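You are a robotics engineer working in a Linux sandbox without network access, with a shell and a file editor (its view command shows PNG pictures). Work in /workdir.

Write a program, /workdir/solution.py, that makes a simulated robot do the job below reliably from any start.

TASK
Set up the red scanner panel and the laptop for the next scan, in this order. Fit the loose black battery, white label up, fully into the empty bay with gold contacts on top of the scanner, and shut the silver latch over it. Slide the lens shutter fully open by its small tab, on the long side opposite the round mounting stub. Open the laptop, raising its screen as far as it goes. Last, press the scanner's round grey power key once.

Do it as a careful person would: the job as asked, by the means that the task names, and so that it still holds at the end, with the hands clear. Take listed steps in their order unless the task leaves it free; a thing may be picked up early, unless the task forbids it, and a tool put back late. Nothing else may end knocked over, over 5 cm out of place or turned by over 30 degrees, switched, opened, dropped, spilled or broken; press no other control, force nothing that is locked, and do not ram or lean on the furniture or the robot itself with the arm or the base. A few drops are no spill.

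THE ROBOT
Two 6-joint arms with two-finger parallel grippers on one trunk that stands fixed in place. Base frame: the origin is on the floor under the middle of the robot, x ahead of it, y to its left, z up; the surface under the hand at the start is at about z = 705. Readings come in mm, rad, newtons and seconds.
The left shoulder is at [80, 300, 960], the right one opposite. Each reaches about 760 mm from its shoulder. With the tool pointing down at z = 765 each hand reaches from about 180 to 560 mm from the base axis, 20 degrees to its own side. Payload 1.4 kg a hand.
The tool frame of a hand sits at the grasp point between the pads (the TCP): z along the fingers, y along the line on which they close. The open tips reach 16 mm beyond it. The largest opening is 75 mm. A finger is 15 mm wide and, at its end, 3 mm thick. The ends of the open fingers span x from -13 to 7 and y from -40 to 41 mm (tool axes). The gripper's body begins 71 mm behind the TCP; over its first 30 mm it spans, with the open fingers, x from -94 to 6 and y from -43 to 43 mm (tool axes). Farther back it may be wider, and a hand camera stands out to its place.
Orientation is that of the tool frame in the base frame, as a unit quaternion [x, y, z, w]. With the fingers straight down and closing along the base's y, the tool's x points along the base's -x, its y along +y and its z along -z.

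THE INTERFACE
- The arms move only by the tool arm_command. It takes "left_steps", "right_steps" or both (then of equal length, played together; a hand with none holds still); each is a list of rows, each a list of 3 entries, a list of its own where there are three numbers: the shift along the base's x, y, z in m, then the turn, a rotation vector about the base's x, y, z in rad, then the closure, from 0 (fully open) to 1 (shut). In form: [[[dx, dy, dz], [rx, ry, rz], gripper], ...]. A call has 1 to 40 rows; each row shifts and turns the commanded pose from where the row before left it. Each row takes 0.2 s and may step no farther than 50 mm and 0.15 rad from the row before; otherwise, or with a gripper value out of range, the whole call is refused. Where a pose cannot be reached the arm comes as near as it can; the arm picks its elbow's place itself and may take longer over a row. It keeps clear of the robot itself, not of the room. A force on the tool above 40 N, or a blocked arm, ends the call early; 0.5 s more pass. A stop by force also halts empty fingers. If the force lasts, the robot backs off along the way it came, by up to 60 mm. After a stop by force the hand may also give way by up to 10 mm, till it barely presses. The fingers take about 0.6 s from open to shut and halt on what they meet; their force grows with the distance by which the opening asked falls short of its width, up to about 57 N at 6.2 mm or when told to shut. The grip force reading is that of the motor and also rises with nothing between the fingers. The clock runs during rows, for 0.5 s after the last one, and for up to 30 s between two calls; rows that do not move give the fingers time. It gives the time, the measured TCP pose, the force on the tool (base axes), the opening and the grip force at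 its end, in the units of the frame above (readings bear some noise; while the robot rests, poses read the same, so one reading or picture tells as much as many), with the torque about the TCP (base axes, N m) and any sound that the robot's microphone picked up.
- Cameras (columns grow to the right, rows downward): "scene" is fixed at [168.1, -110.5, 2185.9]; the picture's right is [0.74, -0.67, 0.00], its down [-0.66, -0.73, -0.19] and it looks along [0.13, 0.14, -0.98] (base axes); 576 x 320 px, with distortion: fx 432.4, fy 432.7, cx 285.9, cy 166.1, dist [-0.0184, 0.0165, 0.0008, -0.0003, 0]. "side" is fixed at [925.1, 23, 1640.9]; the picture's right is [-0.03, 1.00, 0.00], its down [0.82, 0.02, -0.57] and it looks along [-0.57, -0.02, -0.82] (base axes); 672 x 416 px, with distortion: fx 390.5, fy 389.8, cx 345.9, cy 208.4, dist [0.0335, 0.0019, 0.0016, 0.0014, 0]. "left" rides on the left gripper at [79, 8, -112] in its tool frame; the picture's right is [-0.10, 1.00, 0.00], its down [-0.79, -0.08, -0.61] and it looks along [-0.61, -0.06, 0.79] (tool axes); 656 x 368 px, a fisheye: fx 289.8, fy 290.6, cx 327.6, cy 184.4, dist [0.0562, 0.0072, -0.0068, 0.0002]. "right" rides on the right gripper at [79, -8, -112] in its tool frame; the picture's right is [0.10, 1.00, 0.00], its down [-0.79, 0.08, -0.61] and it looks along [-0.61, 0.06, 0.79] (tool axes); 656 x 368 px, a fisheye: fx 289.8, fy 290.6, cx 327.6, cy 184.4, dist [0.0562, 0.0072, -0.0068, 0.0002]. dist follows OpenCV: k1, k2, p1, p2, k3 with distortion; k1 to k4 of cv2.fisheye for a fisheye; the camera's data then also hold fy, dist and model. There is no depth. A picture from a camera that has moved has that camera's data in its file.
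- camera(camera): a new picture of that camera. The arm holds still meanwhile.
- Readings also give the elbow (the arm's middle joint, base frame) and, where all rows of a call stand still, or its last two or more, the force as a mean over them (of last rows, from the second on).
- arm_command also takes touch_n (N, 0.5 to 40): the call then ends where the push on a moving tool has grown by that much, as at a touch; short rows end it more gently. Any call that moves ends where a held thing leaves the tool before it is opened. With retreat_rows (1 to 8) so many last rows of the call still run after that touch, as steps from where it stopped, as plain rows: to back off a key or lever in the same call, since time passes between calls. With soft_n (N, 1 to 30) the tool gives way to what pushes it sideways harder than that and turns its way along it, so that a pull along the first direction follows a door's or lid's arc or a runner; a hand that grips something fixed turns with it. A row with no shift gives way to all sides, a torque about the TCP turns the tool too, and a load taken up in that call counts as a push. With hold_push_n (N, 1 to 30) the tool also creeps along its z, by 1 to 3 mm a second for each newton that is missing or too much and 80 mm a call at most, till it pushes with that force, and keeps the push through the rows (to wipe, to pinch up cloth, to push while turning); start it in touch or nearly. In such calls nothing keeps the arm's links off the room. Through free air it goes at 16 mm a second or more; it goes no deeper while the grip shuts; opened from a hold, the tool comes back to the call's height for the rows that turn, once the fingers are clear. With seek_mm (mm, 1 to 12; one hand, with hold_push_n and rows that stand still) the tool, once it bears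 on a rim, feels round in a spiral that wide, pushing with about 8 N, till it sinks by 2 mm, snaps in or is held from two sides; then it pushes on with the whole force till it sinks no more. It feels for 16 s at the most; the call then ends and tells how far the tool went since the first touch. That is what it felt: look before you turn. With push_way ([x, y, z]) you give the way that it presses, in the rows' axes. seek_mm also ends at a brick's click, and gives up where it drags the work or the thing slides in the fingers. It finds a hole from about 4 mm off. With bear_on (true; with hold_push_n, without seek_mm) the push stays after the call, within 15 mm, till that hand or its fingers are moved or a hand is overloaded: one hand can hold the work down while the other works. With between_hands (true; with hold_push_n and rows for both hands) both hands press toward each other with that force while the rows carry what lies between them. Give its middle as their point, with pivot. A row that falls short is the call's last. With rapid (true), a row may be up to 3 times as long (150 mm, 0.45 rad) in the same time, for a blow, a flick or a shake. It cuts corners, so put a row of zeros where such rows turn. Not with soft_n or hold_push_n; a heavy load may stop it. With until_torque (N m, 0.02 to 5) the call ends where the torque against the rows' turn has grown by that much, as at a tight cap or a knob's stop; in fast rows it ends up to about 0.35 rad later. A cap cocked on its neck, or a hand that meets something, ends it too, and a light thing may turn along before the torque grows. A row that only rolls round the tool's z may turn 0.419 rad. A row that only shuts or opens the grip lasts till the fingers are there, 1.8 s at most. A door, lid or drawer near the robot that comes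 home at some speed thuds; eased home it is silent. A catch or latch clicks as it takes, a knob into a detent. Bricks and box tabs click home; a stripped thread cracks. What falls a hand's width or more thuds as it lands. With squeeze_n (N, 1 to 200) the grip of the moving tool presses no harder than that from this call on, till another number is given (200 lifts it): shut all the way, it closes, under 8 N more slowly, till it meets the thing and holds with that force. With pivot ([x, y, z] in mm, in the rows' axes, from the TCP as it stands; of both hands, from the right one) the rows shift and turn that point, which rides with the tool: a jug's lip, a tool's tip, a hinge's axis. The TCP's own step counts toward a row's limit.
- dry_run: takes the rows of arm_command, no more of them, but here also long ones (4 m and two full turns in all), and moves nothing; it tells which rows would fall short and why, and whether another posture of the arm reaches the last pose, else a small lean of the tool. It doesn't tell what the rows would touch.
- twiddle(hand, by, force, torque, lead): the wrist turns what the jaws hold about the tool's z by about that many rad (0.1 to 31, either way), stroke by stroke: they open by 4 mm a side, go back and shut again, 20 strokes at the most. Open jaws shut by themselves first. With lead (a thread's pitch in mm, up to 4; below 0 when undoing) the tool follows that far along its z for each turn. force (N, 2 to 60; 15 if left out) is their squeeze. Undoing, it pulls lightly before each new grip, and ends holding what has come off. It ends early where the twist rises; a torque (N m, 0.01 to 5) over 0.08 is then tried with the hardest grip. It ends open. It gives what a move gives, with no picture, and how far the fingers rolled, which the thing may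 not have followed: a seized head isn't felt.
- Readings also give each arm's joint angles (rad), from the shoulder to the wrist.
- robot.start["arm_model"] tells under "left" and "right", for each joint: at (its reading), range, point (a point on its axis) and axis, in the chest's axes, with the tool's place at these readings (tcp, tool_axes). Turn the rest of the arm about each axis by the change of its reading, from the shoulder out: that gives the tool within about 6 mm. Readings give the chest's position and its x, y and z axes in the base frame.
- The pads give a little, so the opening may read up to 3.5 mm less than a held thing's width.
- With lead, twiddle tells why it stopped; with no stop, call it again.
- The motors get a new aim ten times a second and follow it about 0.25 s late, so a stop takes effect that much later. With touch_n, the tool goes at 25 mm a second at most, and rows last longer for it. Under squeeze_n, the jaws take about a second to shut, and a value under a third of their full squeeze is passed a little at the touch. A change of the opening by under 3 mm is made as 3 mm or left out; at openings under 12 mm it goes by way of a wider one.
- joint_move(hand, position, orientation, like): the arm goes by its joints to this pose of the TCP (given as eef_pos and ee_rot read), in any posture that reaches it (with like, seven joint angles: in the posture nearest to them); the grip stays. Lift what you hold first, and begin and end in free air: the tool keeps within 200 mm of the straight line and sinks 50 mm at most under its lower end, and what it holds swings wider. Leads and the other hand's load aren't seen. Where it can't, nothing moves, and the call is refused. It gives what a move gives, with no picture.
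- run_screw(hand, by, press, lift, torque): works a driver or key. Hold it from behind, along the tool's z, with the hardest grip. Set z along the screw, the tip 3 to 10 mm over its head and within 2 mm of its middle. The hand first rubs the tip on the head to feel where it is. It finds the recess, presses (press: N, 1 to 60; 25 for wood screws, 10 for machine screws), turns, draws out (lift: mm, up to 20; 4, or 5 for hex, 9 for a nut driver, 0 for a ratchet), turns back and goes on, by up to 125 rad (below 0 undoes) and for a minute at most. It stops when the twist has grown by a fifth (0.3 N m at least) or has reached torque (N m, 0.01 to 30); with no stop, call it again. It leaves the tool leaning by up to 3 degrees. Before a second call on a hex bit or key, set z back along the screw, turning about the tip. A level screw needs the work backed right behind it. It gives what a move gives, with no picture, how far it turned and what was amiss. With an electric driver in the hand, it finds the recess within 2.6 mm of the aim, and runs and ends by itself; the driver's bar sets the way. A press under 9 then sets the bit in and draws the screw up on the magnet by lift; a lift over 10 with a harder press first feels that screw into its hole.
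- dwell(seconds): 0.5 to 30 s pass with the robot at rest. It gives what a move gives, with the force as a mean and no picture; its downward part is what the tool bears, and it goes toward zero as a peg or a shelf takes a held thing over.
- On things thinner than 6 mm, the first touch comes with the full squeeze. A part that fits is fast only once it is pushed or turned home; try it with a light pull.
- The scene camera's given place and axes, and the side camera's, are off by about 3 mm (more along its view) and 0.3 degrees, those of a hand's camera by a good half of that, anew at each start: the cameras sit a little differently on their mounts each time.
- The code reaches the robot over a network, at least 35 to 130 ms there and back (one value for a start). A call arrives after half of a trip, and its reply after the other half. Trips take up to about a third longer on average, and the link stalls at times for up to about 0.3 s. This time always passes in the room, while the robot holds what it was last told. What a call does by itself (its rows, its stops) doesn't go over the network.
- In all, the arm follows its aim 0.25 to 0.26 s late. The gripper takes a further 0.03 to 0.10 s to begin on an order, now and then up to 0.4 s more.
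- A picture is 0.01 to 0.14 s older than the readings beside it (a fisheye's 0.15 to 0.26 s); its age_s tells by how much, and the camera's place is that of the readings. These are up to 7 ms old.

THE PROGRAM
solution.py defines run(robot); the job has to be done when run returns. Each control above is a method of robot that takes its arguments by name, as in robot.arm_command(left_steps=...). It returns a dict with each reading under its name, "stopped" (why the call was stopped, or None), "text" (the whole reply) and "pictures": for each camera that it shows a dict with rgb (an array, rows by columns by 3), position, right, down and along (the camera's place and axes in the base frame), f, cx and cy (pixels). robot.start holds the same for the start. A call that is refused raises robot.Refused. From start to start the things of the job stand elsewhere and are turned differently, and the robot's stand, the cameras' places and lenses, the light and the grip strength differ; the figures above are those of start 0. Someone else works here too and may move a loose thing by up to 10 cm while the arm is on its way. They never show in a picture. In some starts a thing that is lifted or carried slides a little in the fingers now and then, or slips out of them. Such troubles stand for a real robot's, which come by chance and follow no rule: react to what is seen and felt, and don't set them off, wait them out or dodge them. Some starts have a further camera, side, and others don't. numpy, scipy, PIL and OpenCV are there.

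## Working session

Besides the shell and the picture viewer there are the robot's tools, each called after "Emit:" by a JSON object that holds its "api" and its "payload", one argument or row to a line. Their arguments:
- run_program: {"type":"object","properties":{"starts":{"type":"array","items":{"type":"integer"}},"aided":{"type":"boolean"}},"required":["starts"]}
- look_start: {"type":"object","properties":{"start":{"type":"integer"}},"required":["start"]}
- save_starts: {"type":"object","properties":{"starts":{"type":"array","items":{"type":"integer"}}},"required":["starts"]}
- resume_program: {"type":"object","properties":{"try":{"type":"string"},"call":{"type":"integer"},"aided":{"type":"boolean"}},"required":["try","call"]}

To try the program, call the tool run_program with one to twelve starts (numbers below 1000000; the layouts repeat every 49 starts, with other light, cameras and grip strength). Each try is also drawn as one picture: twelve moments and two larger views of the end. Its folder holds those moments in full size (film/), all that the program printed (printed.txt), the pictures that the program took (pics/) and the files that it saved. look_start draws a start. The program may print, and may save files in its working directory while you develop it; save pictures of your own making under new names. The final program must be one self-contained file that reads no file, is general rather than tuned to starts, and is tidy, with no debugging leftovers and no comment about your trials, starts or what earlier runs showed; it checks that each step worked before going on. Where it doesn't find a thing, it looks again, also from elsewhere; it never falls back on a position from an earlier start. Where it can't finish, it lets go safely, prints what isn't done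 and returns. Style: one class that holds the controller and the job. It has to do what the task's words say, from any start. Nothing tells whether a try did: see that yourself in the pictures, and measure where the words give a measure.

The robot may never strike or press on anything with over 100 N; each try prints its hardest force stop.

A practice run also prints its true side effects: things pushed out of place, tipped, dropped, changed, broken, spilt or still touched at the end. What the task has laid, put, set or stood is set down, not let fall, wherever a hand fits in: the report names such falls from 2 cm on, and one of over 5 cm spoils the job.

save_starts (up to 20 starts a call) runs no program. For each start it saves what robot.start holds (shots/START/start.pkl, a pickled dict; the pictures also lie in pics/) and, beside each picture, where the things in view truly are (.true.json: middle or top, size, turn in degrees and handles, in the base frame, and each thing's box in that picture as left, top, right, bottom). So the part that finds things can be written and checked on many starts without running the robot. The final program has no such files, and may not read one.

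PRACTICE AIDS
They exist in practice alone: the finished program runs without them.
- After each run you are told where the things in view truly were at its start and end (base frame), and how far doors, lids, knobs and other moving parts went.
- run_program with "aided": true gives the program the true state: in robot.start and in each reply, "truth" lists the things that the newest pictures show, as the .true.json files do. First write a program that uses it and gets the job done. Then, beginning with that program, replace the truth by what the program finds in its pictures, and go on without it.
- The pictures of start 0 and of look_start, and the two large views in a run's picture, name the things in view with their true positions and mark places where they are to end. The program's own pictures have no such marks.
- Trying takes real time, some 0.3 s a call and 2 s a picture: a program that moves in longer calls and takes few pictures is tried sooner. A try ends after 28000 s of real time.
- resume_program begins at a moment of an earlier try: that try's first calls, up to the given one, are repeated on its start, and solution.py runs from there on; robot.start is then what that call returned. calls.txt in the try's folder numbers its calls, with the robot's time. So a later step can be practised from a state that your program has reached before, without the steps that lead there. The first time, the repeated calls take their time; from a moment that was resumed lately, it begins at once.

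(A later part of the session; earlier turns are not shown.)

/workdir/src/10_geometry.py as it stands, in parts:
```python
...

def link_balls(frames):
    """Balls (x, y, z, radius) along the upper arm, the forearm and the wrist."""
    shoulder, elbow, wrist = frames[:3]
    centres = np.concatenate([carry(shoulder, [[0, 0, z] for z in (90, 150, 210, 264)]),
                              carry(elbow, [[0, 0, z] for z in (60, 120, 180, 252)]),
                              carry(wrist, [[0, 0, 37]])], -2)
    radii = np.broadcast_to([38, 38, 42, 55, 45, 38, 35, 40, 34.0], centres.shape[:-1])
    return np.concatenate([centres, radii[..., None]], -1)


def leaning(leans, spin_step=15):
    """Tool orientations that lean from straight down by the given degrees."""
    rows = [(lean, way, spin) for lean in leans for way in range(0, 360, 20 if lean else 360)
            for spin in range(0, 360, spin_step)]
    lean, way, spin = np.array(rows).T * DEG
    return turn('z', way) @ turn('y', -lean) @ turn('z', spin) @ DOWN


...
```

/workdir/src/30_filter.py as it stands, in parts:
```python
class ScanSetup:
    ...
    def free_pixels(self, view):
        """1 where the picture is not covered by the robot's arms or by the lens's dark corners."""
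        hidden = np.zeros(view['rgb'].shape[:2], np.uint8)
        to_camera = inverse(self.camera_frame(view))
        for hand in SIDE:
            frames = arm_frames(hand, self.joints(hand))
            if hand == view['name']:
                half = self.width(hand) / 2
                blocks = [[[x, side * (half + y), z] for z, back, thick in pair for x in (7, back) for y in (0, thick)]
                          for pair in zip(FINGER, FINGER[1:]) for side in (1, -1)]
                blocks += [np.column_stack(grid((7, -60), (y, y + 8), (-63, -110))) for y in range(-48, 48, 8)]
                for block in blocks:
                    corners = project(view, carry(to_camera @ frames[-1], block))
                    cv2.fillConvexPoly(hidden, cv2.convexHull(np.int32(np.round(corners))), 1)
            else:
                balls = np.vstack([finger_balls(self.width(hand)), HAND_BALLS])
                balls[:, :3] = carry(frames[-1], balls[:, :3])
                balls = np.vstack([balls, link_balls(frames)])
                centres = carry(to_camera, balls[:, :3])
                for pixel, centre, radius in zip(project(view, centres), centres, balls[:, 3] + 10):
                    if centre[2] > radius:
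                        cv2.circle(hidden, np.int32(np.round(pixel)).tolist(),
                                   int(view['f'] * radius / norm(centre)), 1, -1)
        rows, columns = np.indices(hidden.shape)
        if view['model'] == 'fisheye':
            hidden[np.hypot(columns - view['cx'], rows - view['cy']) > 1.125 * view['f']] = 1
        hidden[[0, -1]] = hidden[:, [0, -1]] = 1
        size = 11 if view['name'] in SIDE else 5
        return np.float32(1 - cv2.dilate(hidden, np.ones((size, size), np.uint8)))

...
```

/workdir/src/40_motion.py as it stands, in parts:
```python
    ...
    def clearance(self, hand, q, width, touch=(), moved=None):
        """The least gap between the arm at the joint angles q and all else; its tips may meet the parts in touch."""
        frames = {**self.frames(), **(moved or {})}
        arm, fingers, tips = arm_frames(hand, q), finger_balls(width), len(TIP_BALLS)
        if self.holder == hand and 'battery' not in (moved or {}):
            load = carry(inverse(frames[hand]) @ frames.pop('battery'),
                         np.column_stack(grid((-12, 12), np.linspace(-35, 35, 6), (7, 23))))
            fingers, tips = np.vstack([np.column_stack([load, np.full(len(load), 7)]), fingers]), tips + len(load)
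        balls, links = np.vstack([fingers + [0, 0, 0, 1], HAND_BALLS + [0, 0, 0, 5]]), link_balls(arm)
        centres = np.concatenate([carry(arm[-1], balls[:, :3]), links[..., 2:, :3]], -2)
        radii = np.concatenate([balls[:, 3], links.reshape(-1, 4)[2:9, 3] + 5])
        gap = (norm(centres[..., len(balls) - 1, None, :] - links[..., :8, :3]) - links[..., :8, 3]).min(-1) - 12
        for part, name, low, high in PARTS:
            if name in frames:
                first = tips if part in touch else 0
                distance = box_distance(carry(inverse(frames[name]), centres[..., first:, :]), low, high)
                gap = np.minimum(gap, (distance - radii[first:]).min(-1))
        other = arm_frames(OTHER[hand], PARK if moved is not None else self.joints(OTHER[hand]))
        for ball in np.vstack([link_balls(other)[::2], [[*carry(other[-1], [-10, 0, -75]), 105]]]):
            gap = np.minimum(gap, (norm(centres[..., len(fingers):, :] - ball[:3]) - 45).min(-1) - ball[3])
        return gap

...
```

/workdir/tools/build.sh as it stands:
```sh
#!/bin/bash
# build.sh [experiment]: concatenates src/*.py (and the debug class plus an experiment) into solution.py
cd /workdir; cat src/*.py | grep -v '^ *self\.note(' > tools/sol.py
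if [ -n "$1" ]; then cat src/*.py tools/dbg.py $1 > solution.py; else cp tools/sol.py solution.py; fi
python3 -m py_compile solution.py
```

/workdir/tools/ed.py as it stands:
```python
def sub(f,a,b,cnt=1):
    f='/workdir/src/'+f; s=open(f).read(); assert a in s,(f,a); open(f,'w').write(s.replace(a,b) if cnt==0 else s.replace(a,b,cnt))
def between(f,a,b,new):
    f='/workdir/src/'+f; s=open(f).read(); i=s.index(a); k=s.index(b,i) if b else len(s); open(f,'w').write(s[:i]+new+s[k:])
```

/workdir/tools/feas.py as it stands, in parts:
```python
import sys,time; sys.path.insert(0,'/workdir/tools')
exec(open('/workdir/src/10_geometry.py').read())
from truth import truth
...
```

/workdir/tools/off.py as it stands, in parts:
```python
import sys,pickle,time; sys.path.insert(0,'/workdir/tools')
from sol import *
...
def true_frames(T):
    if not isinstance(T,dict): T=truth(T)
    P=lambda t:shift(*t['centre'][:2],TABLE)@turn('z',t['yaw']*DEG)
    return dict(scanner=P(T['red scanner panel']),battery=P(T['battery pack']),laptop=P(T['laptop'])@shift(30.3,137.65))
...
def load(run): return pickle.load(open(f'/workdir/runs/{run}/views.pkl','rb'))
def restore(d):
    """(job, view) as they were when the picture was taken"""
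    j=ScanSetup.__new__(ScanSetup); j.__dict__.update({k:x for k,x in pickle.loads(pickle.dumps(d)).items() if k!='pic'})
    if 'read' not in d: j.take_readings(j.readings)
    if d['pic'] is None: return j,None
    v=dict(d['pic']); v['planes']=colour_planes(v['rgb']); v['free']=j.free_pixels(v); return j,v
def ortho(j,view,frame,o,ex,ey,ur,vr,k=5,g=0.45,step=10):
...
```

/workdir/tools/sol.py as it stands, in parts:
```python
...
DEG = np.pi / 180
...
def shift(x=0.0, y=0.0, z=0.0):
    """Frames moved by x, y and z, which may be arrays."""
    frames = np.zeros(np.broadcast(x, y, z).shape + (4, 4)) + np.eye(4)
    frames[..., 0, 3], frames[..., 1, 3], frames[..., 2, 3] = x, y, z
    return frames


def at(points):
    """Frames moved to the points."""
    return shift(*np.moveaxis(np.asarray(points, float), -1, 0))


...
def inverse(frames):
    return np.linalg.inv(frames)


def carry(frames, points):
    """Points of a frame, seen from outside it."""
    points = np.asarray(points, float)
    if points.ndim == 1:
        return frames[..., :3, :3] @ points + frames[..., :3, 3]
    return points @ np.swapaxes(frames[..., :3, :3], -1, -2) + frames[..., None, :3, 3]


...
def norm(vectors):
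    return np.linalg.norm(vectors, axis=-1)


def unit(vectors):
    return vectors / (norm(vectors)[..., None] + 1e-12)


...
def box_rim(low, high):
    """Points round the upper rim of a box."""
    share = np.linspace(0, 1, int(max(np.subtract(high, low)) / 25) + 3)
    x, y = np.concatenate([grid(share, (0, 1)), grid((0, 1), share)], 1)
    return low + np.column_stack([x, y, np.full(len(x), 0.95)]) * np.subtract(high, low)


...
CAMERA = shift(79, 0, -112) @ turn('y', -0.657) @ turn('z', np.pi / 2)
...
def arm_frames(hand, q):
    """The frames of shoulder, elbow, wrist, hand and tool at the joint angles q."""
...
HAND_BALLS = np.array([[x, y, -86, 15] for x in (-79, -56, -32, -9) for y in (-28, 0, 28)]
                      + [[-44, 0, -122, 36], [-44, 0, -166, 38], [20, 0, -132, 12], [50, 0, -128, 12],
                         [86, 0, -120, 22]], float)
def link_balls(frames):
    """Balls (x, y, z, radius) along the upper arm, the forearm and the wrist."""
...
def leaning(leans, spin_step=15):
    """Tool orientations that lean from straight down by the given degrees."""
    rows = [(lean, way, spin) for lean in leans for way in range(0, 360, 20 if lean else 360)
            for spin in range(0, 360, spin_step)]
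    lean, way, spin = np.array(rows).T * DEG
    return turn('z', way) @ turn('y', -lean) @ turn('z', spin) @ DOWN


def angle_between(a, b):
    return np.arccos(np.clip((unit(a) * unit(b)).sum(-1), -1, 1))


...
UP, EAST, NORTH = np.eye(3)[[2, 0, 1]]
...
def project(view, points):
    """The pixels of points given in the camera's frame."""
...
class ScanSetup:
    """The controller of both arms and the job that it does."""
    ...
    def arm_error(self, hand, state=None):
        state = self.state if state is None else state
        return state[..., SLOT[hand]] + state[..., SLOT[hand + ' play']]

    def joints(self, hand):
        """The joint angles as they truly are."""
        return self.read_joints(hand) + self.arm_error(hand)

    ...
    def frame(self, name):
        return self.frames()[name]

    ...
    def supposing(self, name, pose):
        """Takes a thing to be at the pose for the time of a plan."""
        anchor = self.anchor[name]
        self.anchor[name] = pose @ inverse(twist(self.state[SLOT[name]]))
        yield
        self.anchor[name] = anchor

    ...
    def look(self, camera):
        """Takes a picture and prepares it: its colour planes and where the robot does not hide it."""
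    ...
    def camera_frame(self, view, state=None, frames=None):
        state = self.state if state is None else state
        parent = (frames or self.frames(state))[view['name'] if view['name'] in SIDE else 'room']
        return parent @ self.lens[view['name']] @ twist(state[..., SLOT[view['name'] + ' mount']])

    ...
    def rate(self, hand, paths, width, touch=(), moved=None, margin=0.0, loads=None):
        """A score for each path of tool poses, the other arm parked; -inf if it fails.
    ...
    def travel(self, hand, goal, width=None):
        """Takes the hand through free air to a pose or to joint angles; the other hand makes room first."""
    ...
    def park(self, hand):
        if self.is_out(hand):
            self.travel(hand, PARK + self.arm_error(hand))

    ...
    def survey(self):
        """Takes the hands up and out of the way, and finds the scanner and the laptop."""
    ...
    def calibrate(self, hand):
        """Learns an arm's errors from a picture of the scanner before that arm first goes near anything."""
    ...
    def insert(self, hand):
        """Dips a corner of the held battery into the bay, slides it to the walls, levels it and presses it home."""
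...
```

```bash
cd /workdir && tools/py <<'E'
V=load('022_start10'); F=true_frames(10)
import pickle
T=pickle.load(open('/workdir/runs/022_start10/calls.pkl','rb'))
j,v=restore(V[25]); js,vs=restore(V[0])
read=[r for h,t,a,r,*_ in T if h=='right' and abs(t-171.7)<.1][0]
q=read+j.arm_error('right'); print(np.round(q/DEG))
im=cv2.imread('/workdir/runs/022_start10/film/06_172s.png')
rows=np.flatnonzero(im.max((1,2))>12); print(rows[0],rows[-1])
k=640/576; y0=rows[0]; K=6
big=cv2.resize(im,None,fx=K,fy=K,interpolation=cv2.INTER_CUBIC); big=(255*(big/255.)**0.5).astype(np.uint8); raw=big.copy()
arm=arm_frames('right',q); balls=np.vstack([HAND_BALLS]); balls=balls.copy(); balls[:,:3]=carry(arm[-1],balls[:,:3]); balls=np.vstack([balls,link_balls(arm)])
C=inverse(j.camera_frame(vs))
P=lambda p:(np.array([0,y0])+(project(vs,carry(C,p))+.5)*k)*K
for b in balls:
    c=carry(C,b[:3]); cv2.circle(big,np.int32(P(b[None,:3])[0]).tolist(),int(vs['f']*b[3]/norm(c)*k*K),(0,255,0),1)
with j.supposing('laptop',F['laptop']):
    pts=P(carry(j.frame('lid'),box_rim((-204,-270,-3.5),(204,-7,8.5))))
for p in pts: cv2.circle(big,np.int32(p).tolist(),3,(0,0,255),-1)
x,y=np.int32(P(arm[-1][None,:3,3])[0])
cv2.imwrite('/workdir/v/a.png',np.hstack([a[y-350:y+250,x-350:x+250] for a in (raw,big)]))
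E
```

```text
[19. 76. 46. 53. 57. 88.]
22 377
```

View /workdir/v/a.png

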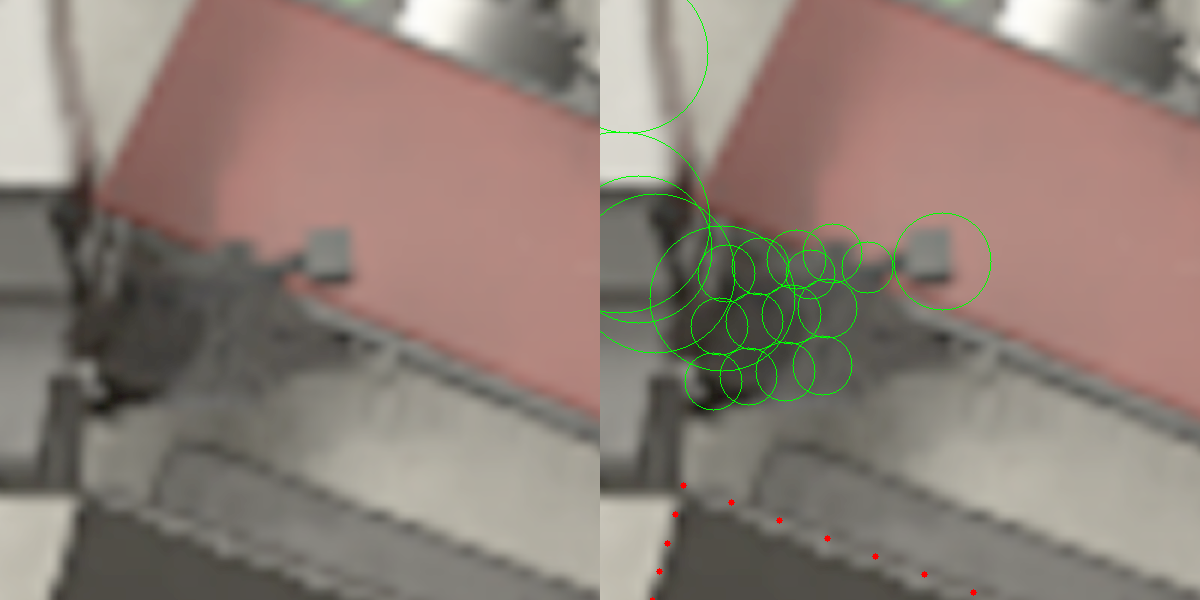

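```bash
cd /workdir && cat > exp/e13.py <<'E'
def job(j):
    j.survey()
    j.calibrate('right'); j.calibrate('left'); j.park('left')
    j.park=lambda hand: None
    for q in ([0,0.46,1.63,1.045,1.57,0],[0,0.75,1.3,0.0,1.57,0]):
        j.travel('right', np.array(q))
        arm=arm_frames('right',j.joints('right'))
        for towards,d,pt in ((NORTH,(330,),arm[2]@shift(z=60)),(NORTH+EAST*0.8,(330,),arm[2]@shift(z=60)),(NORTH,(420,),arm[1]@shift(z=80))):
            try:
                P=carry(pt,[0,0,0]); turns=leaning((40,60,80,100),15)
                poses=at(P)@turns@at(-carry(CAMERA,d[0]*unit(np.array([0,-0.3,1]))))
                eyes=carry(poses,CAMERA[:3,3])
                sc=j.rate('left',poses[:,None],75,margin=25)-60*angle_between(eyes-P,towards)
                j.travel('left',poses[sc.argmax()]); j.look('left'); print('eye',eyes[sc.argmax()]-P)
            except RuntimeError as e: print(e)
        ScanSetup.park(j,'left')
        j.look('scene'); j.look('side')
E
tools/build.sh exp/e13.py
```

```text
(no output)
```

Emit:
{"api": "run_program", "payload": {
  "starts": [0]
}}

```text
start 0: the program crashed; ended at 9 s after 6 calls; force stops 0; side effects: none; picture: runs/023_start0/film.png
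truly, at the start (base frame, mm): red scanner panel middle [337.0, -48.0, 755.0], turned -78.0 degrees; battery latch middle [386.0, -25.0, 811.0], turned to 90.0 degrees (shut 0.0, open 90.0); lens shutter middle [350.0, -174.0, 742.0], slid to 0.0 (shut 0.0, open 34.0); laptop lid middle [737.0, 140.0, 815.0], turned to 30.0 degrees (shut 0.0, open 110.0); scanner power key middle [209.0, -35.0, 775.0], slid to -0.0 (shut 0.0, open 2.0); battery pack middle [300.0, 200.0, 720.0], turned -90.0 degrees; scanner scan key middle [248.0, -27.0, 775.0], slid to -0.0 (shut 0.0, open 2.0); laptop space key middle [698.0, 196.0, 738.0], slid to -0.0 (shut 0.0, open 2.0); laptop middle [714.0, 168.0, 725.0], turned -87.0 degrees; laptop escape key middle [788.0, 316.0, 738.0], slid to -0.0 (shut 0.0, open 2.0); laptop cord middle [616.0, 431.0, 540.0]; laptop enter key middle [742.0, 60.0, 738.0], slid to -0.0 (shut 0.0, open 2.0)
truly, at the end (base frame, mm): red scanner panel middle [337.0, -48.0, 755.0], turned -78.0 degrees; battery latch middle [386.0, -25.0, 811.0], turned to 90.0 degrees (shut 0.0, open 90.0); lens shutter middle [350.0, -174.0, 742.0], slid to 0.0 (shut 0.0, open 34.0); laptop lid middle [737.0, 140.0, 815.0], turned to 30.0 degrees (shut 0.0, open 110.0); scanner power key middle [209.0, -35.0, 775.0], slid to -0.0 (shut 0.0, open 2.0); battery pack middle [300.0, 200.0, 720.0], turned -90.0 degrees
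truly, parts that move: battery latch turns from 0 (shut) to 90 (open) degrees: 90 at the start, 90 to 90 on the way, 90 at the end; lens shutter slides from 0 (shut) to 34 (open) mm: 0 at the start, 0 to 0 on the way, 0 at the end; laptop lid turns from 0 (shut) to 110 (open) degrees: 30 at the start, 30 to 30 on the way, 30 at the end; scanner power key slides from 0 (shut) to 2 (open) mm: -0 at the start, -0 to -0 on the way, -0 at the end; scanner scan key slides from 0 (shut) to 2 (open) mm: -0 at the start, -0 to -0 on the way, -0 at the end; laptop space key slides from 0 (shut) to 2 (open) mm: -0 at the start, -0 to -0 on the way, -0 at the end; laptop escape key slides from 0 (shut) to 2 (open) mm: -0 at the start, -0 to -0 on the way, -0 at the end; laptop enter key slides from 0 (shut) to 2 (open) mm: -0 at the start, -0 to -0 on the way, -0 at the end
Traceback (most recent call last):
  File "solution.py", line 1708, in run
    ScanSetup(robot).do_job()
    ~~~~~~~~~~~~~~~~~~~~~~~^^
  File "solution.py", line 1698, in do_job
    self.note('DONE ' + left[0], None)
    ^^^^^^^^^
AttributeError: 'ScanSetup' object has no attribute 'note'. Did you mean: 'route'?
```

```bash
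cd /workdir && sed -i '1i def run(robot): guarded(robot, job)' exp/e13.py && tools/build.sh exp/e13.py
```

```text
(no output)
```

Emit:
{"api": "run_program", "payload": {
  "starts": [0],
  "aided": true
}}

```text
start 0: the program crashed; ended at 33 s after 15 calls; force stops 0; side effects: none; picture: runs/024_start0/film.png
truly, at the start (base frame, mm): red scanner panel middle [337.0, -48.0, 755.0], turned -78.0 degrees; battery latch middle [386.0, -25.0, 811.0], turned to 90.0 degrees (shut 0.0, open 90.0); lens shutter middle [350.0, -174.0, 742.0], slid to 0.0 (shut 0.0, open 34.0); laptop lid middle [737.0, 140.0, 815.0], turned to 30.0 degrees (shut 0.0, open 110.0); scanner power key middle [209.0, -35.0, 775.0], slid to -0.0 (shut 0.0, open 2.0); battery pack middle [300.0, 200.0, 720.0], turned -90.0 degrees; scanner scan key middle [248.0, -27.0, 775.0], slid to -0.0 (shut 0.0, open 2.0); laptop space key middle [698.0, 196.0, 738.0], slid to -0.0 (shut 0.0, open 2.0); laptop middle [714.0, 168.0, 725.0], turned -87.0 degrees; laptop escape key middle [788.0, 316.0, 738.0], slid to -0.0 (shut 0.0, open 2.0); laptop cord middle [616.0, 431.0, 540.0]; laptop enter key middle [742.0, 60.0, 738.0], slid to -0.0 (shut 0.0, open 2.0)
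truly, at the end (base frame, mm): red scanner panel middle [337.0, -48.0, 755.0], turned -78.0 degrees; battery latch middle [386.0, -25.0, 811.0], turned to 90.0 degrees (shut 0.0, open 90.0); lens shutter middle [350.0, -174.0, 742.0], slid to 0.0 (shut 0.0, open 34.0); laptop lid middle [737.0, 140.0, 815.0], turned to 30.0 degrees (shut 0.0, open 110.0); scanner power key middle [209.0, -35.0, 775.0], slid to -0.0 (shut 0.0, open 2.0); scanner scan key middle [248.0, -27.0, 775.0], slid to -0.0 (shut 0.0, open 2.0)
truly, parts that move: battery latch turns from 0 (shut) to 90 (open) degrees: 90 at the start, 90 to 90 on the way, 90 at the end; lens shutter slides from 0 (shut) to 34 (open) mm: 0 at the start, 0 to 0 on the way, 0 at the end; laptop lid turns from 0 (shut) to 110 (open) degrees: 30 at the start, 30 to 30 on the way, 30 at the end; scanner power key slides from 0 (shut) to 2 (open) mm: -0 at the start, -0 to -0 on the way, -0 at the end; scanner scan key slides from 0 (shut) to 2 (open) mm: -0 at the start, -0 to -0 on the way, -0 at the end; laptop space key slides from 0 (shut) to 2 (open) mm: -0 at the start, -0 to -0 on the way, -0 at the end; laptop escape key slides from 0 (shut) to 2 (open) mm: -0 at the start, -0 to -0 on the way, -0 at the end; laptop enter key slides from 0 (shut) to 2 (open) mm: -0 at the start, -0 to -0 on the way, -0 at the end
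  detect scene scanner True
  see 1 side ('scanner',) 0.85 120 True
  detect scene laptop True
  see 1 side ('laptop',) 0.00 0 False
  see 2 right ('scanner',) 0.99 128 True
  see 3 left ('scanner',) 0.97 107 True
Traceback (most recent call last):
  File "solution.py", line 1775, in guarded
    try: job(j)
         ~~~^^^
  File "solution.py", line 1804, in job
    j.travel('left',poses[sc.argmax()]); j.look('left'); print('eye',eyes[sc.argmax()]-P)
                                         ~~~~~~^^^^^^^^
  File "solution.py", line 1725, in look
    s.views.append(dict(pic={k: x for k, x in v.items() if k not in ('planes', 'free')}, **s.snapshot()))
                                                                                           ~~~~~~~~~~^^
  File "solution.py", line 1730, in snapshot
    return pickle.loads(pickle.dumps(d))
                        ~~~~~~~~~~~~^^^
AttributeError: Can't get local object 'job.<locals>.<lambda>'
Traceback (most recent call last):
  File "solution.py", line 1790, in run
    def run(robot): guarded(robot, job)
                    ~~~~~~~^^^^^^^^^^^^
  File "solution.py", line 1778, in guarded
    j.dump(); print('\n' * 2500)
    ~~~~~~^^
  File "solution.py", line 1752, in dump
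    s.views.append(dict(pic=None, **s.snapshot())); pickle.dump(s.views, open('views.pkl', 'wb')); pickle.dump(s.T, open('calls.pkl', 'wb'))
                                    ~~~~~~~~~~^^
  File "solution.py", line 1730, in snapshot
    return pickle.loads(pickle.dumps(d))
                        ~~~~~~~~~~~~^^^
AttributeError: Can't get local object 'job.<locals>.<lambda>'
```

```bash
cd /workdir && sed -i 's/    j.park=lambda hand: None/    Dbg.park=lambda s, hand: None/' exp/e13.py && tools/build.sh exp/e13.py
```

```text
(no output)
```

Emit:
{"api": "run_program", "payload": {
  "starts": [0],
  "aided": true
}}

```text
start 0: the program ran to its end; ended at 65 s after 32 calls; force stops 0; side effects: none; picture: runs/025_start0/film.png
truly, at the start (base frame, mm): red scanner panel middle [337.0, -48.0, 755.0], turned -78.0 degrees; battery latch middle [386.0, -25.0, 811.0], turned to 90.0 degrees (shut 0.0, open 90.0); lens shutter middle [350.0, -174.0, 742.0], slid to 0.0 (shut 0.0, open 34.0); laptop lid middle [737.0, 140.0, 815.0], turned to 30.0 degrees (shut 0.0, open 110.0); scanner power key middle [209.0, -35.0, 775.0], slid to -0.0 (shut 0.0, open 2.0); battery pack middle [300.0, 200.0, 720.0], turned -90.0 degrees; scanner scan key middle [248.0, -27.0, 775.0], slid to -0.0 (shut 0.0, open 2.0); laptop space key middle [698.0, 196.0, 738.0], slid to -0.0 (shut 0.0, open 2.0); laptop middle [714.0, 168.0, 725.0], turned -87.0 degrees; laptop escape key middle [788.0, 316.0, 738.0], slid to -0.0 (shut 0.0, open 2.0); laptop cord middle [616.0, 431.0, 540.0]; laptop enter key middle [742.0, 60.0, 738.0], slid to -0.0 (shut 0.0, open 2.0)
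truly, at the end (base frame, mm): red scanner panel middle [337.0, -48.0, 755.0], turned -78.0 degrees; battery latch middle [386.0, -25.0, 811.0], turned to 90.0 degrees (shut 0.0, open 90.0); lens shutter middle [350.0, -174.0, 742.0], slid to 0.0 (shut 0.0, open 34.0); laptop lid middle [737.0, 140.0, 815.0], turned to 30.0 degrees (shut 0.0, open 110.0); scanner power key middle [209.0, -35.0, 775.0], slid to -0.0 (shut 0.0, open 2.0); battery pack middle [950.0, -452.0, 752.0], turned -90.0 degrees; laptop power key middle [834.0, -34.0, 738.0], slid to -0.0 (shut 0.0, open 2.0); battery charger middle [950.0, -470.0, 724.0], turned -90.0 degrees; computer mouse middle [1013.0, -101.0, 802.0], turned -82.0 degrees; laptop enter key middle [742.0, 60.0, 738.0], slid to -0.0 (shut 0.0, open 2.0); battery pack middle [300.0, 200.0, 720.0], turned -90.0 degrees
truly, parts that move: battery latch turns from 0 (shut) to 90 (open) degrees: 90 at the start, 90 to 90 on the way, 90 at the end; lens shutter slides from 0 (shut) to 34 (open) mm: 0 at the start, 0 to 0 on the way, 0 at the end; laptop lid turns from 0 (shut) to 110 (open) degrees: 30 at the start, 30 to 30 on the way, 30 at the end; scanner power key slides from 0 (shut) to 2 (open) mm: -0 at the start, -0 to -0 on the way, -0 at the end; scanner scan key slides from 0 (shut) to 2 (open) mm: -0 at the start, -0 to -0 on the way, -0 at the end; laptop space key slides from 0 (shut) to 2 (open) mm: -0 at the start, -0 to -0 on the way, -0 at the end; laptop escape key slides from 0 (shut) to 2 (open) mm: -0 at the start, -0 to -0 on the way, -0 at the end; laptop enter key slides from 0 (shut) to 2 (open) mm: -0 at the start, -0 to -0 on the way, -0 at the end
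```

```bash
cd /workdir && cat > /tmp/o.py <<'E'
V=load('025_start0'); ims=[]
for i,d in enumerate(V):
    if d['pic'] is None or i<4 or d['pic']['name']!='left': continue
    j,v=restore(d); im=(255*(v['rgb'][...,::-1]/255.)**0.55).astype(np.uint8).copy()
    arm=arm_frames('right',j.joints('right')); balls=HAND_BALLS.copy(); balls[:,:3]=carry(arm[-1],balls[:,:3]); balls=np.vstack([balls,link_balls(arm)])
    C=inverse(j.camera_frame(v))
    for b in balls:
        c=carry(C,b[:3]); cv2.circle(im,np.int32(project(v,c[None])[0]).tolist(),int(v['f']*b[3]/norm(c)),(0,255,0),1)
    ims.append(im); print(i)
cv2.imwrite('/workdir/v/a.png',np.vstack([np.hstack(ims[k:k+2]) for k in (0,2,4)]))
E
tools/py < /tmp/o.py
```

```text
4
5
6
9
10
11
```

View /workdir/v/a.png

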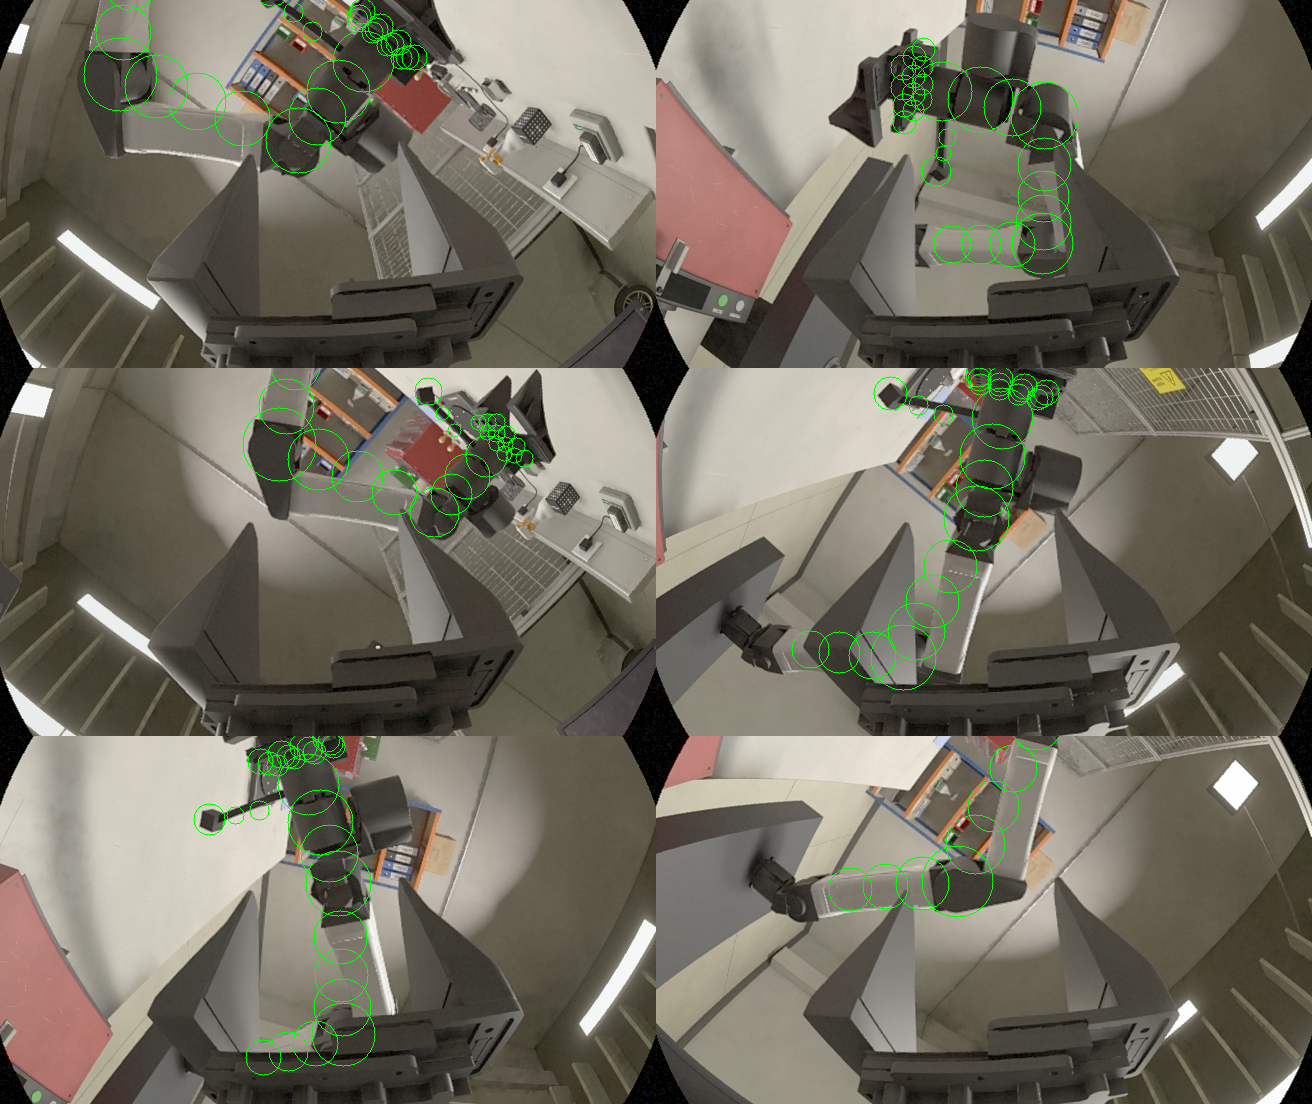

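```bash
cd /workdir && tools/py <<'E'
V=load('025_start0'); ims=[]
for i,k,ur,vr in ((9,2,(-130,150),(-60,220)),(10,2,(-130,150),(-60,220)),(4,1,(-140,140),(-70,290)),(11,1,(-140,140),(-70,290))):
    j,v=restore(V[i]); arm=arm_frames('right',j.joints('right'))
    ims.append(ortho(j,v,arm[k],(0,0,0),(1,0,0),(0,0,1),ur,vr,k=2,step=20,g=0.5))
cv2.imwrite('/workdir/v/a.png',np.vstack([np.hstack(ims[:2]),np.hstack(ims[2:])]))
E
```

```text
(no output)
```

View /workdir/v/a.png

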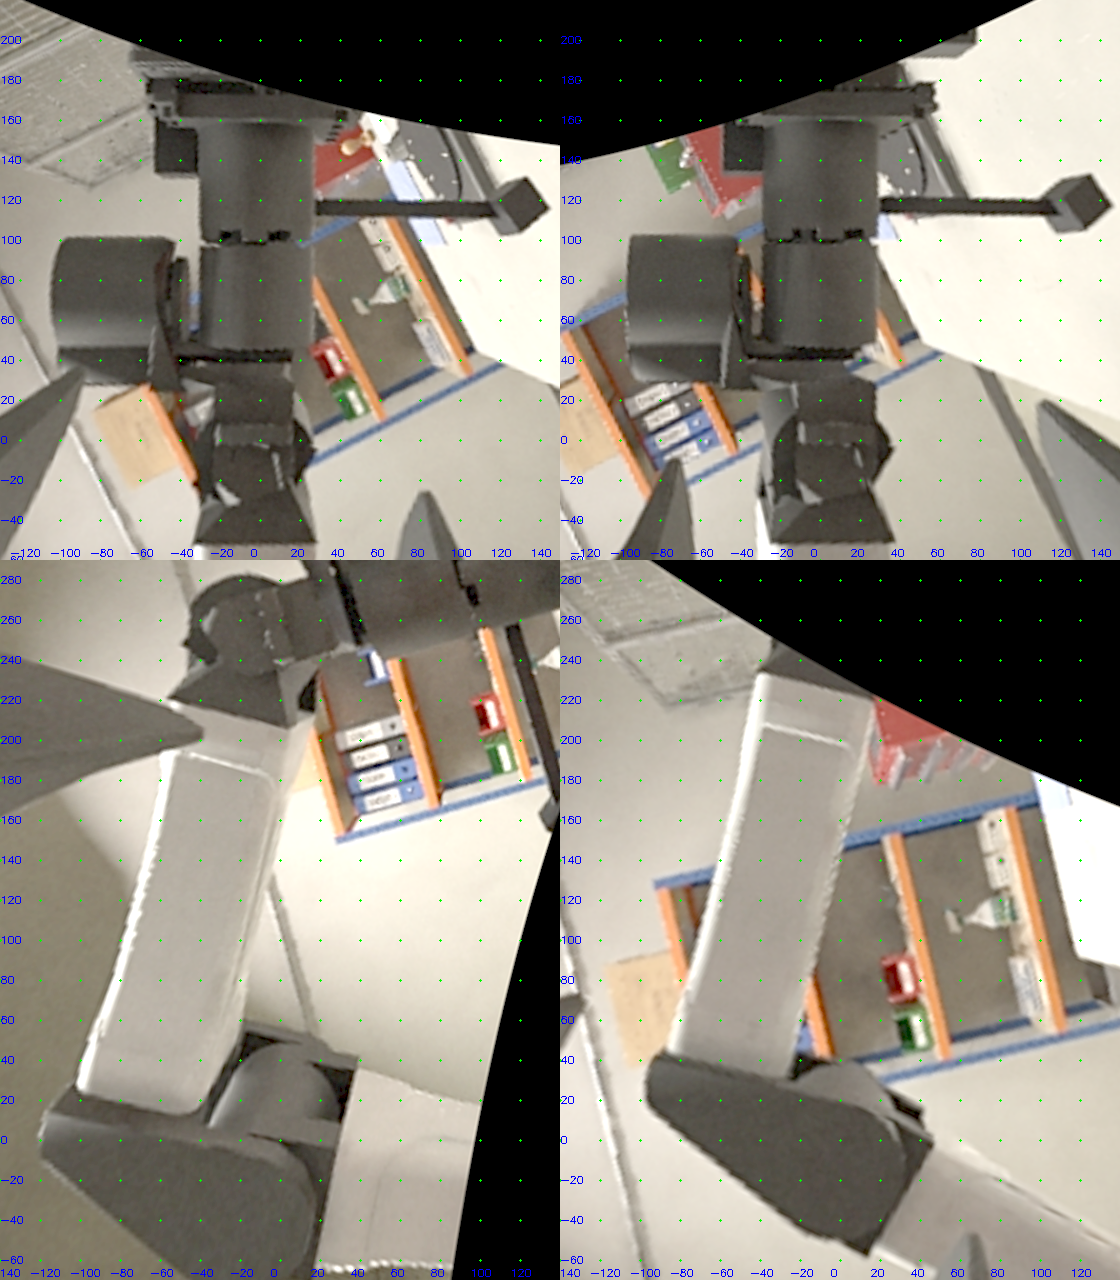

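```bash
cd /workdir && python3 - <<'E'
import sys; sys.path.insert(0,'/workdir/tools')
from ed import *
between('src/10_geometry.py','def link_balls(frames):','def leaning(','''# Balls (x, y, z, radius) in the upper arm, the cranked forearm and the wrist, whose motor stands out.
LINK_BALLS = [np.array(balls, float) for balls in (
    [[0, 0, 90, 38], [0, 0, 150, 38], [0, 0, 210, 42], [0, 0, 264, 50]],
    [[-60, 0, 20, 38], [-44, 0, 80, 36], [-30, 0, 135, 36], [-15, 0, 195, 36], [0, 0, 252, 40]],
    [[0, 0, 37, 34], [-52, 0, 68, 37], [-78, 0, 68, 38]])]
LINK_RADII = np.vstack(LINK_BALLS)[:, 3]


def link_centres(frames):
    return np.concatenate([carry(frame, balls[:, :3]) for frame, balls in zip(frames, LINK_BALLS)], -2)


''')
sub('src/30_filter.py',"balls = np.vstack([balls, link_balls(frames)])","balls = np.vstack([balls, np.column_stack([link_centres(frames), LINK_RADII])])")
sub('src/40_motion.py',"""HAND_BALLS + [0, 0, 0, 5]]), link_balls(arm)
        centres = np.concatenate([carry(arm[-1], balls[:, :3]), links[..., 2:, :3]], -2)
        radii = np.concatenate([balls[:, 3], links.reshape(-1, 4)[2:9, 3] + 5])
        gap = (norm(centres[..., len(balls) - 1, None, :] - links[..., :8, :3]) - links[..., :8, 3]).min(-1) - 12""",
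"""HAND_BALLS + [0, 0, 0, 5]]), link_centres(arm)
        centres = np.concatenate([carry(arm[-1], balls[:, :3]), links[..., 2:, :]], -2)
        radii = np.concatenate([balls[:, 3], LINK_RADII[2:] + 8])
        gap = (norm(centres[..., len(balls) - 1, None, :] - links[..., :9, :]) - LINK_RADII[:9]).min(-1) - 12""")
sub('src/40_motion.py',"""        for ball in np.vstack([link_balls(other)[::2], [[*carry(other[-1], [-10, 0, -75]), 105]]]):
            gap = np.minimum(gap, (norm(centres[..., len(fingers):, :] - ball[:3]) - 45).min(-1) - ball[3])""",
"""        for centre, radius in [*zip(link_centres(other), LINK_RADII)][1::2] + [(carry(other[-1], [-10, 0, -75]), 105)]:
            gap = np.minimum(gap, norm(centres[..., len(fingers):, :] - centre).min(-1) - 45 - radius)""")
E
tools/pr 022_start2 170 | sed -n '/^lid 129/,/^dragged/p' | cut -c1-135| head -40; tools/pr 022_start5 170 | sed -n '/^lid 30/,/^dragged/p' | cut -c1-135| head -30;  grep -a -m2 -A3 "!! right 129.5" runs/022_start1/printed.txt | cut -c1-300
```

```text
lid 129.0 laptop [676.7 204.7 704.5  -0.    0.  -74.4] t282
plan_drag 0.2s
drag laptop left hold [-117.5 -299.9   26.8   12.9 -146.9  -93.6] load [ 0.  16.2  0. ] to [  4.9  41.2   0.    0.    0.  -13.6] t282
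  see 41 left ('screen',) 0.91 58 True
push 0/3 of 79 8.1 N soft 2.6 w 0.0 l t293 err [ 0.5 -0.7  0.4] [ 0.6  0.3 -0.5] F [-10.8, -5.3, -1.9] w 0.0 39.3
push 2/3 of 79 10.8 N soft 2.6 w 0.0 l t294 err [ 0.6 -0.6  1.1] [ 0.8  0.3 -0.4] F [-12.5, -5.0, -1.2] w 0.0 38.7
push 3/6 of 79 11.1 N soft 2.6 w 0.2 l t295 err [ 0.3 -0.8  1. ] [ 0.9  0.5 -0.6] F [-13.1, -5.8, 2.1] w 0.0 39.2
push 7/6 of 79 13.8 N soft 2.7 w 0.3 l t297 err [ 0.5 -0.4  1.4] [0.3 0.1 0.2] F [-15.9, -3.7, -0.7] w 0.0 38.9
push 11/15 of 79 13.4 N soft 2.8 w 0.5 l t298 err [0.2 0.6 1.3] [ 0.5  0.5 -1. ] F [-13.7, -2.2, 3.7] w 0.0 38.9
push 17/19 of 79 14.9 N soft 2.8 w 0.6 l t300 err [-0.3  0.1  1.6] [ 0.8  0.3 -0.3] F [-19.1, -4.6, 6.9] w 0.0 38.2
push 27/29 of 79 15.6 N soft 3.0 w 0.8 l t301 err [ 0.1 -0.1  2.2] [ 0.8  0.2 -0.2] F [-19.2, -5.0, 5.3] w 0.0 38.5
  !! left 302.6 stopped in row 4 (left hand): the force on the tool passed its limit at 40 N (the readings are from after the stop); th
push 28/43 of 79 16.2 N soft 3.1 w 1.0 l t303 err [-3.2  4.8 -1.8] [ 2.2  1.7 -0.5] F [-3.0, -1.7, -0.8] w 0.0 0.0
push 32/31 of 79 13.0 N soft 3.1 w 1.0 l t305 err [ 0.4 -0.9  0.4] [-0.2 -0.1 -0.1] F [-18.9, -1.5, -0.2] w 0.0 0.0
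push 36/40 of 79 12.7 N soft 3.1 w 1.0 l t307 err [ 0.6 -0.9  0.1] [ 0.2 -0.  -0.8] F [-19.8, -5.4, 6.5] w 0.0 0.1
push 41/44 of 79 14.0 N soft 3.2 w 1.0 l t308 err [ 0.9 -1.9  0.6] [-0.1 -0.3 -0.8] F [-20.9, -3.5, 7.2] w 0.0 0.0
  !! left 309.3 stopped in row 3 (left hand): the force on the tool passed its limit at 40 N (the readings are from after the stop); th
push 38/51 of 79 14.9 N soft 3.2 w 1.1 l t309 err [-1.2  2.3 -1.8] [ 0.8  0.8 -0.7] F [-0.6, -1.7, 0.8] w 0.0 0.1
push 40/41 of 79 11.9 N soft 3.2 w 1.1 l t312 err [ 1.7 -1.7 -0.8] [-0.1  0.1 -1.2] F [-17.0, -2.5, 3.3] w 0.0 0.0
push 41/44 of 79 12.2 N soft 3.2 w 1.0 l t313 err [ 1.2 -1.9 -0.8] [-0.   0.2 -1.1] F [-18.0, -4.0, 1.5] w 0.0 0.0
push 41/44 of 79 14.7 N soft 3.2 w 1.0 l t314 err [ 1.8 -1.7 -0.4] [ 0.1  0.1 -1.1] F [-19.5, -4.3, 2.8] w 0.0 0.1
push 44/44 of 79 17.1 N soft 3.2 w 0.9 l t316 err [ 1.8 -2.6 -0. ] [-0.2 -0.  -1.2] F [-18.9, -2.4, 2.7] w 0.0 0.1
push 49/50 of 79 17.1 N soft 3.3 w 0.9 l t317 err [ 1.8 -3.1  0.4] [-0.2 -0.2 -1.2] F [-19.0, -3.3, 2.7] w 0.0 0.0
  !! left 318.4 stopped in row 5 (left hand): the force on the tool passed its limit at 40 N (the readings are from after the stop); th
push 47/59 of 79 17.4 N soft 3.4 w 1.0 l t318 err [-1.1  2.2 -3.6] [ 1.   1.3 -1.1] F [-0.9, -0.8, 1.6] w 0.0 0.1
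push 50/50 of 79 13.9 N soft 3.3 w 1.0 l t322 err [ 2.4 -2.7  0.1] [-0.2 -0.4 -1.4] F [-18.9, -1.9, 2.7] w 0.0 0.1
push 51/56 of 79 13.9 N soft 3.3 w 1.0 l t324 err [ 1.8 -3.  -0.5] [-0.2 -0.3 -1.4] F [-22.9, -5.6, 6.3] w 0.0 0.0
push 51/54 of 79 17.0 N soft 3.3 w 0.9 l t326 err [ 2.4 -3.3 -0.1] [-0.2 -0.4 -1.4] F [-23.6, -3.7, 1.5] w 0.0 0.0
push 54/54 of 79 19.4 N soft 3.3 w 0.9 l t327 err [ 2.4 -3.8  0.6] [-0.5 -0.6 -1.1] F [-23.9, -2.4, 1.5] w 0.0 0.2
push 61/60 of 79 19.4 N soft 3.4 w 1.0 l t329 err [ 1.9 -3.   1.3] [-0.7 -0.7 -0.5] F [-26.8, -4.4, 8.0] w 0.0 0.1
push 70/69 of 79 19.1 N soft 3.4 w 1.1 l t330 err [ 1.5 -3.3  1.9] [-0.5 -0.9 -1. ] F [-24.2, -1.9, 6.6] w 0.0 0.0
push 74/73 of 79 18.8 N soft 3.5 w 1.3 l t331 err [ 2.1 -3.   2. ] [-0.8 -1.  -0.8] F [-24.1, -0.7, 6.8] w 0.0 0.1
push 78/77 of 79 18.5 N soft 3.5 w 1.4 l t332 err [ 1.9 -3.2  2.4] [-0.6 -1.1 -0.6] F [-24.0, -1.2, 7.4] w 0.0 0.0
  see 44 scene ('laptop',) 0.96 53 True
  see 44 side ('laptop',) 0.96 52 True
  scan lid True 0.97 59 value 129.4
       laptop [725.4 224.5 -85.7]
dragged [ -4.7  46.4   0.    0.    0.  -11.3]; from home [-4.8  5.1 -2.8 -0.  -0.   1.7] t339
lid 30.8 laptop [674.7 161.3 705.5  -0.   -0.  -87.9] t138
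plan_drag 0.4s
drag laptop left hold [-219.1 -263.9   31.3 -144.    31.9  -51.5] load [11.5 -4.7  0. ] to [20.2 -5.9  0.   0.   0.  11.3] t138
  see 27 left ('screen',) 0.76 22 False
push 9/3 of 66 6.2 N soft 5.2 w 0.0 l t156 err [-1.6  2.9  1.1] [-0.7  1.1 -1. ] F [1.7, 7.3, -0.6] w 0.0 38.8
push 15/25 of 66 5.1 N soft 5.7 w 0.1 l t158 err [-7.3  5.6 -5.3] [ 2.8 -0.1  2.6] F [4.0, 10.2, -2.2] w 0.0 39.6
push 17/27 of 66 6.9 N soft 5.6 w -0.6 l t159 err [-7.9  6.3 -2.8] [ 2.5 -0.1  2.8] F [3.7, 12.2, -2.8] w 0.0 39.5
push 17/21 of 66 8.6 N soft 5.5 w -1.0 l t160 err [-7.9  6.2 -0.9] [1.9 1.  1.6] F [-3.1, 9.4, 2.6] w 0.0 39.0
push 18/20 of 66 10.9 N soft 5.4 w -1.1 l t161 err [-7.7  6.4 -1.3] [1.5 1.5 0.7] F [-3.1, 10.9, 1.3] w 0.0 38.9
push 19/21 of 66 12.7 N soft 5.4 w -1.3 l t162 err [-7.3  6.6 -1.6] [1.4 1.9 0.8] F [1.4, 16.1, 0.2] w 0.0 39.4
push 66/22 of 66 14.6 N soft 3.6 w -1.6 l t164 err [ -4.7 -27.9  19. ] [-12.    7.7 -12.3] F [1.9, -0.3, -0.6] w 0.0 39.5
  !! left 168.3 stopped in row 9 (left hand): the arm was blocked (forearm on something outside); the commanded pose is now the measure
  !! left 170.8 stopped in row 10 (left hand): the arm was blocked (forearm on something outside); the commanded pose is now the measur
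  see 30 scene ('laptop',) 0.41 15 False
  see 30 side ('laptop',) 0.00 0 False
  see 30 scene ('laptop',) 0.41 15 False
  detect scene laptop True
  scan lid True 0.87 55 value 31.9
       laptop [635.9  39.8 -67.9]
dragged [115.5 -33.3  -0.9   0.    0.   20. ]; from home [115.5 -33.3  -0.9   0.    0.   20. ] t174
  !! right 129.5 None 
push 40/43 of 43 5.4 N soft 7.0 w 1.8 r t130 err [-0.6  1.8 -0. ] [ 0.3 -0.   0.1] F [4.4, 2.1, 0.4] w 0.0 39.9
  !! right 130.3 None 
push 40/43 of 43 4.3 N soft 7.0 w 1.8 r t130 err [-0.5  1.7 -0. ] [ 0.3 -0.1  0.1] F [4.3, 1.1, 0.0] w 0.0 40.5Traceback (most recent call last):
  File "<stdin>", line 3, in <module>
  File "/workdir/tools/ed.py", line 4, in between
    f='/workdir/src/'+f; s=open(f).read(); i=s.index(a); k=s.index(b,i) if b else len(s); open(f,'w').write(s[:i]+new+s[k:])
                           ~~~~^^^
FileNotFoundError: [Errno 2] No such file or directory: '/workdir/src/src/10_geometry.py'
```

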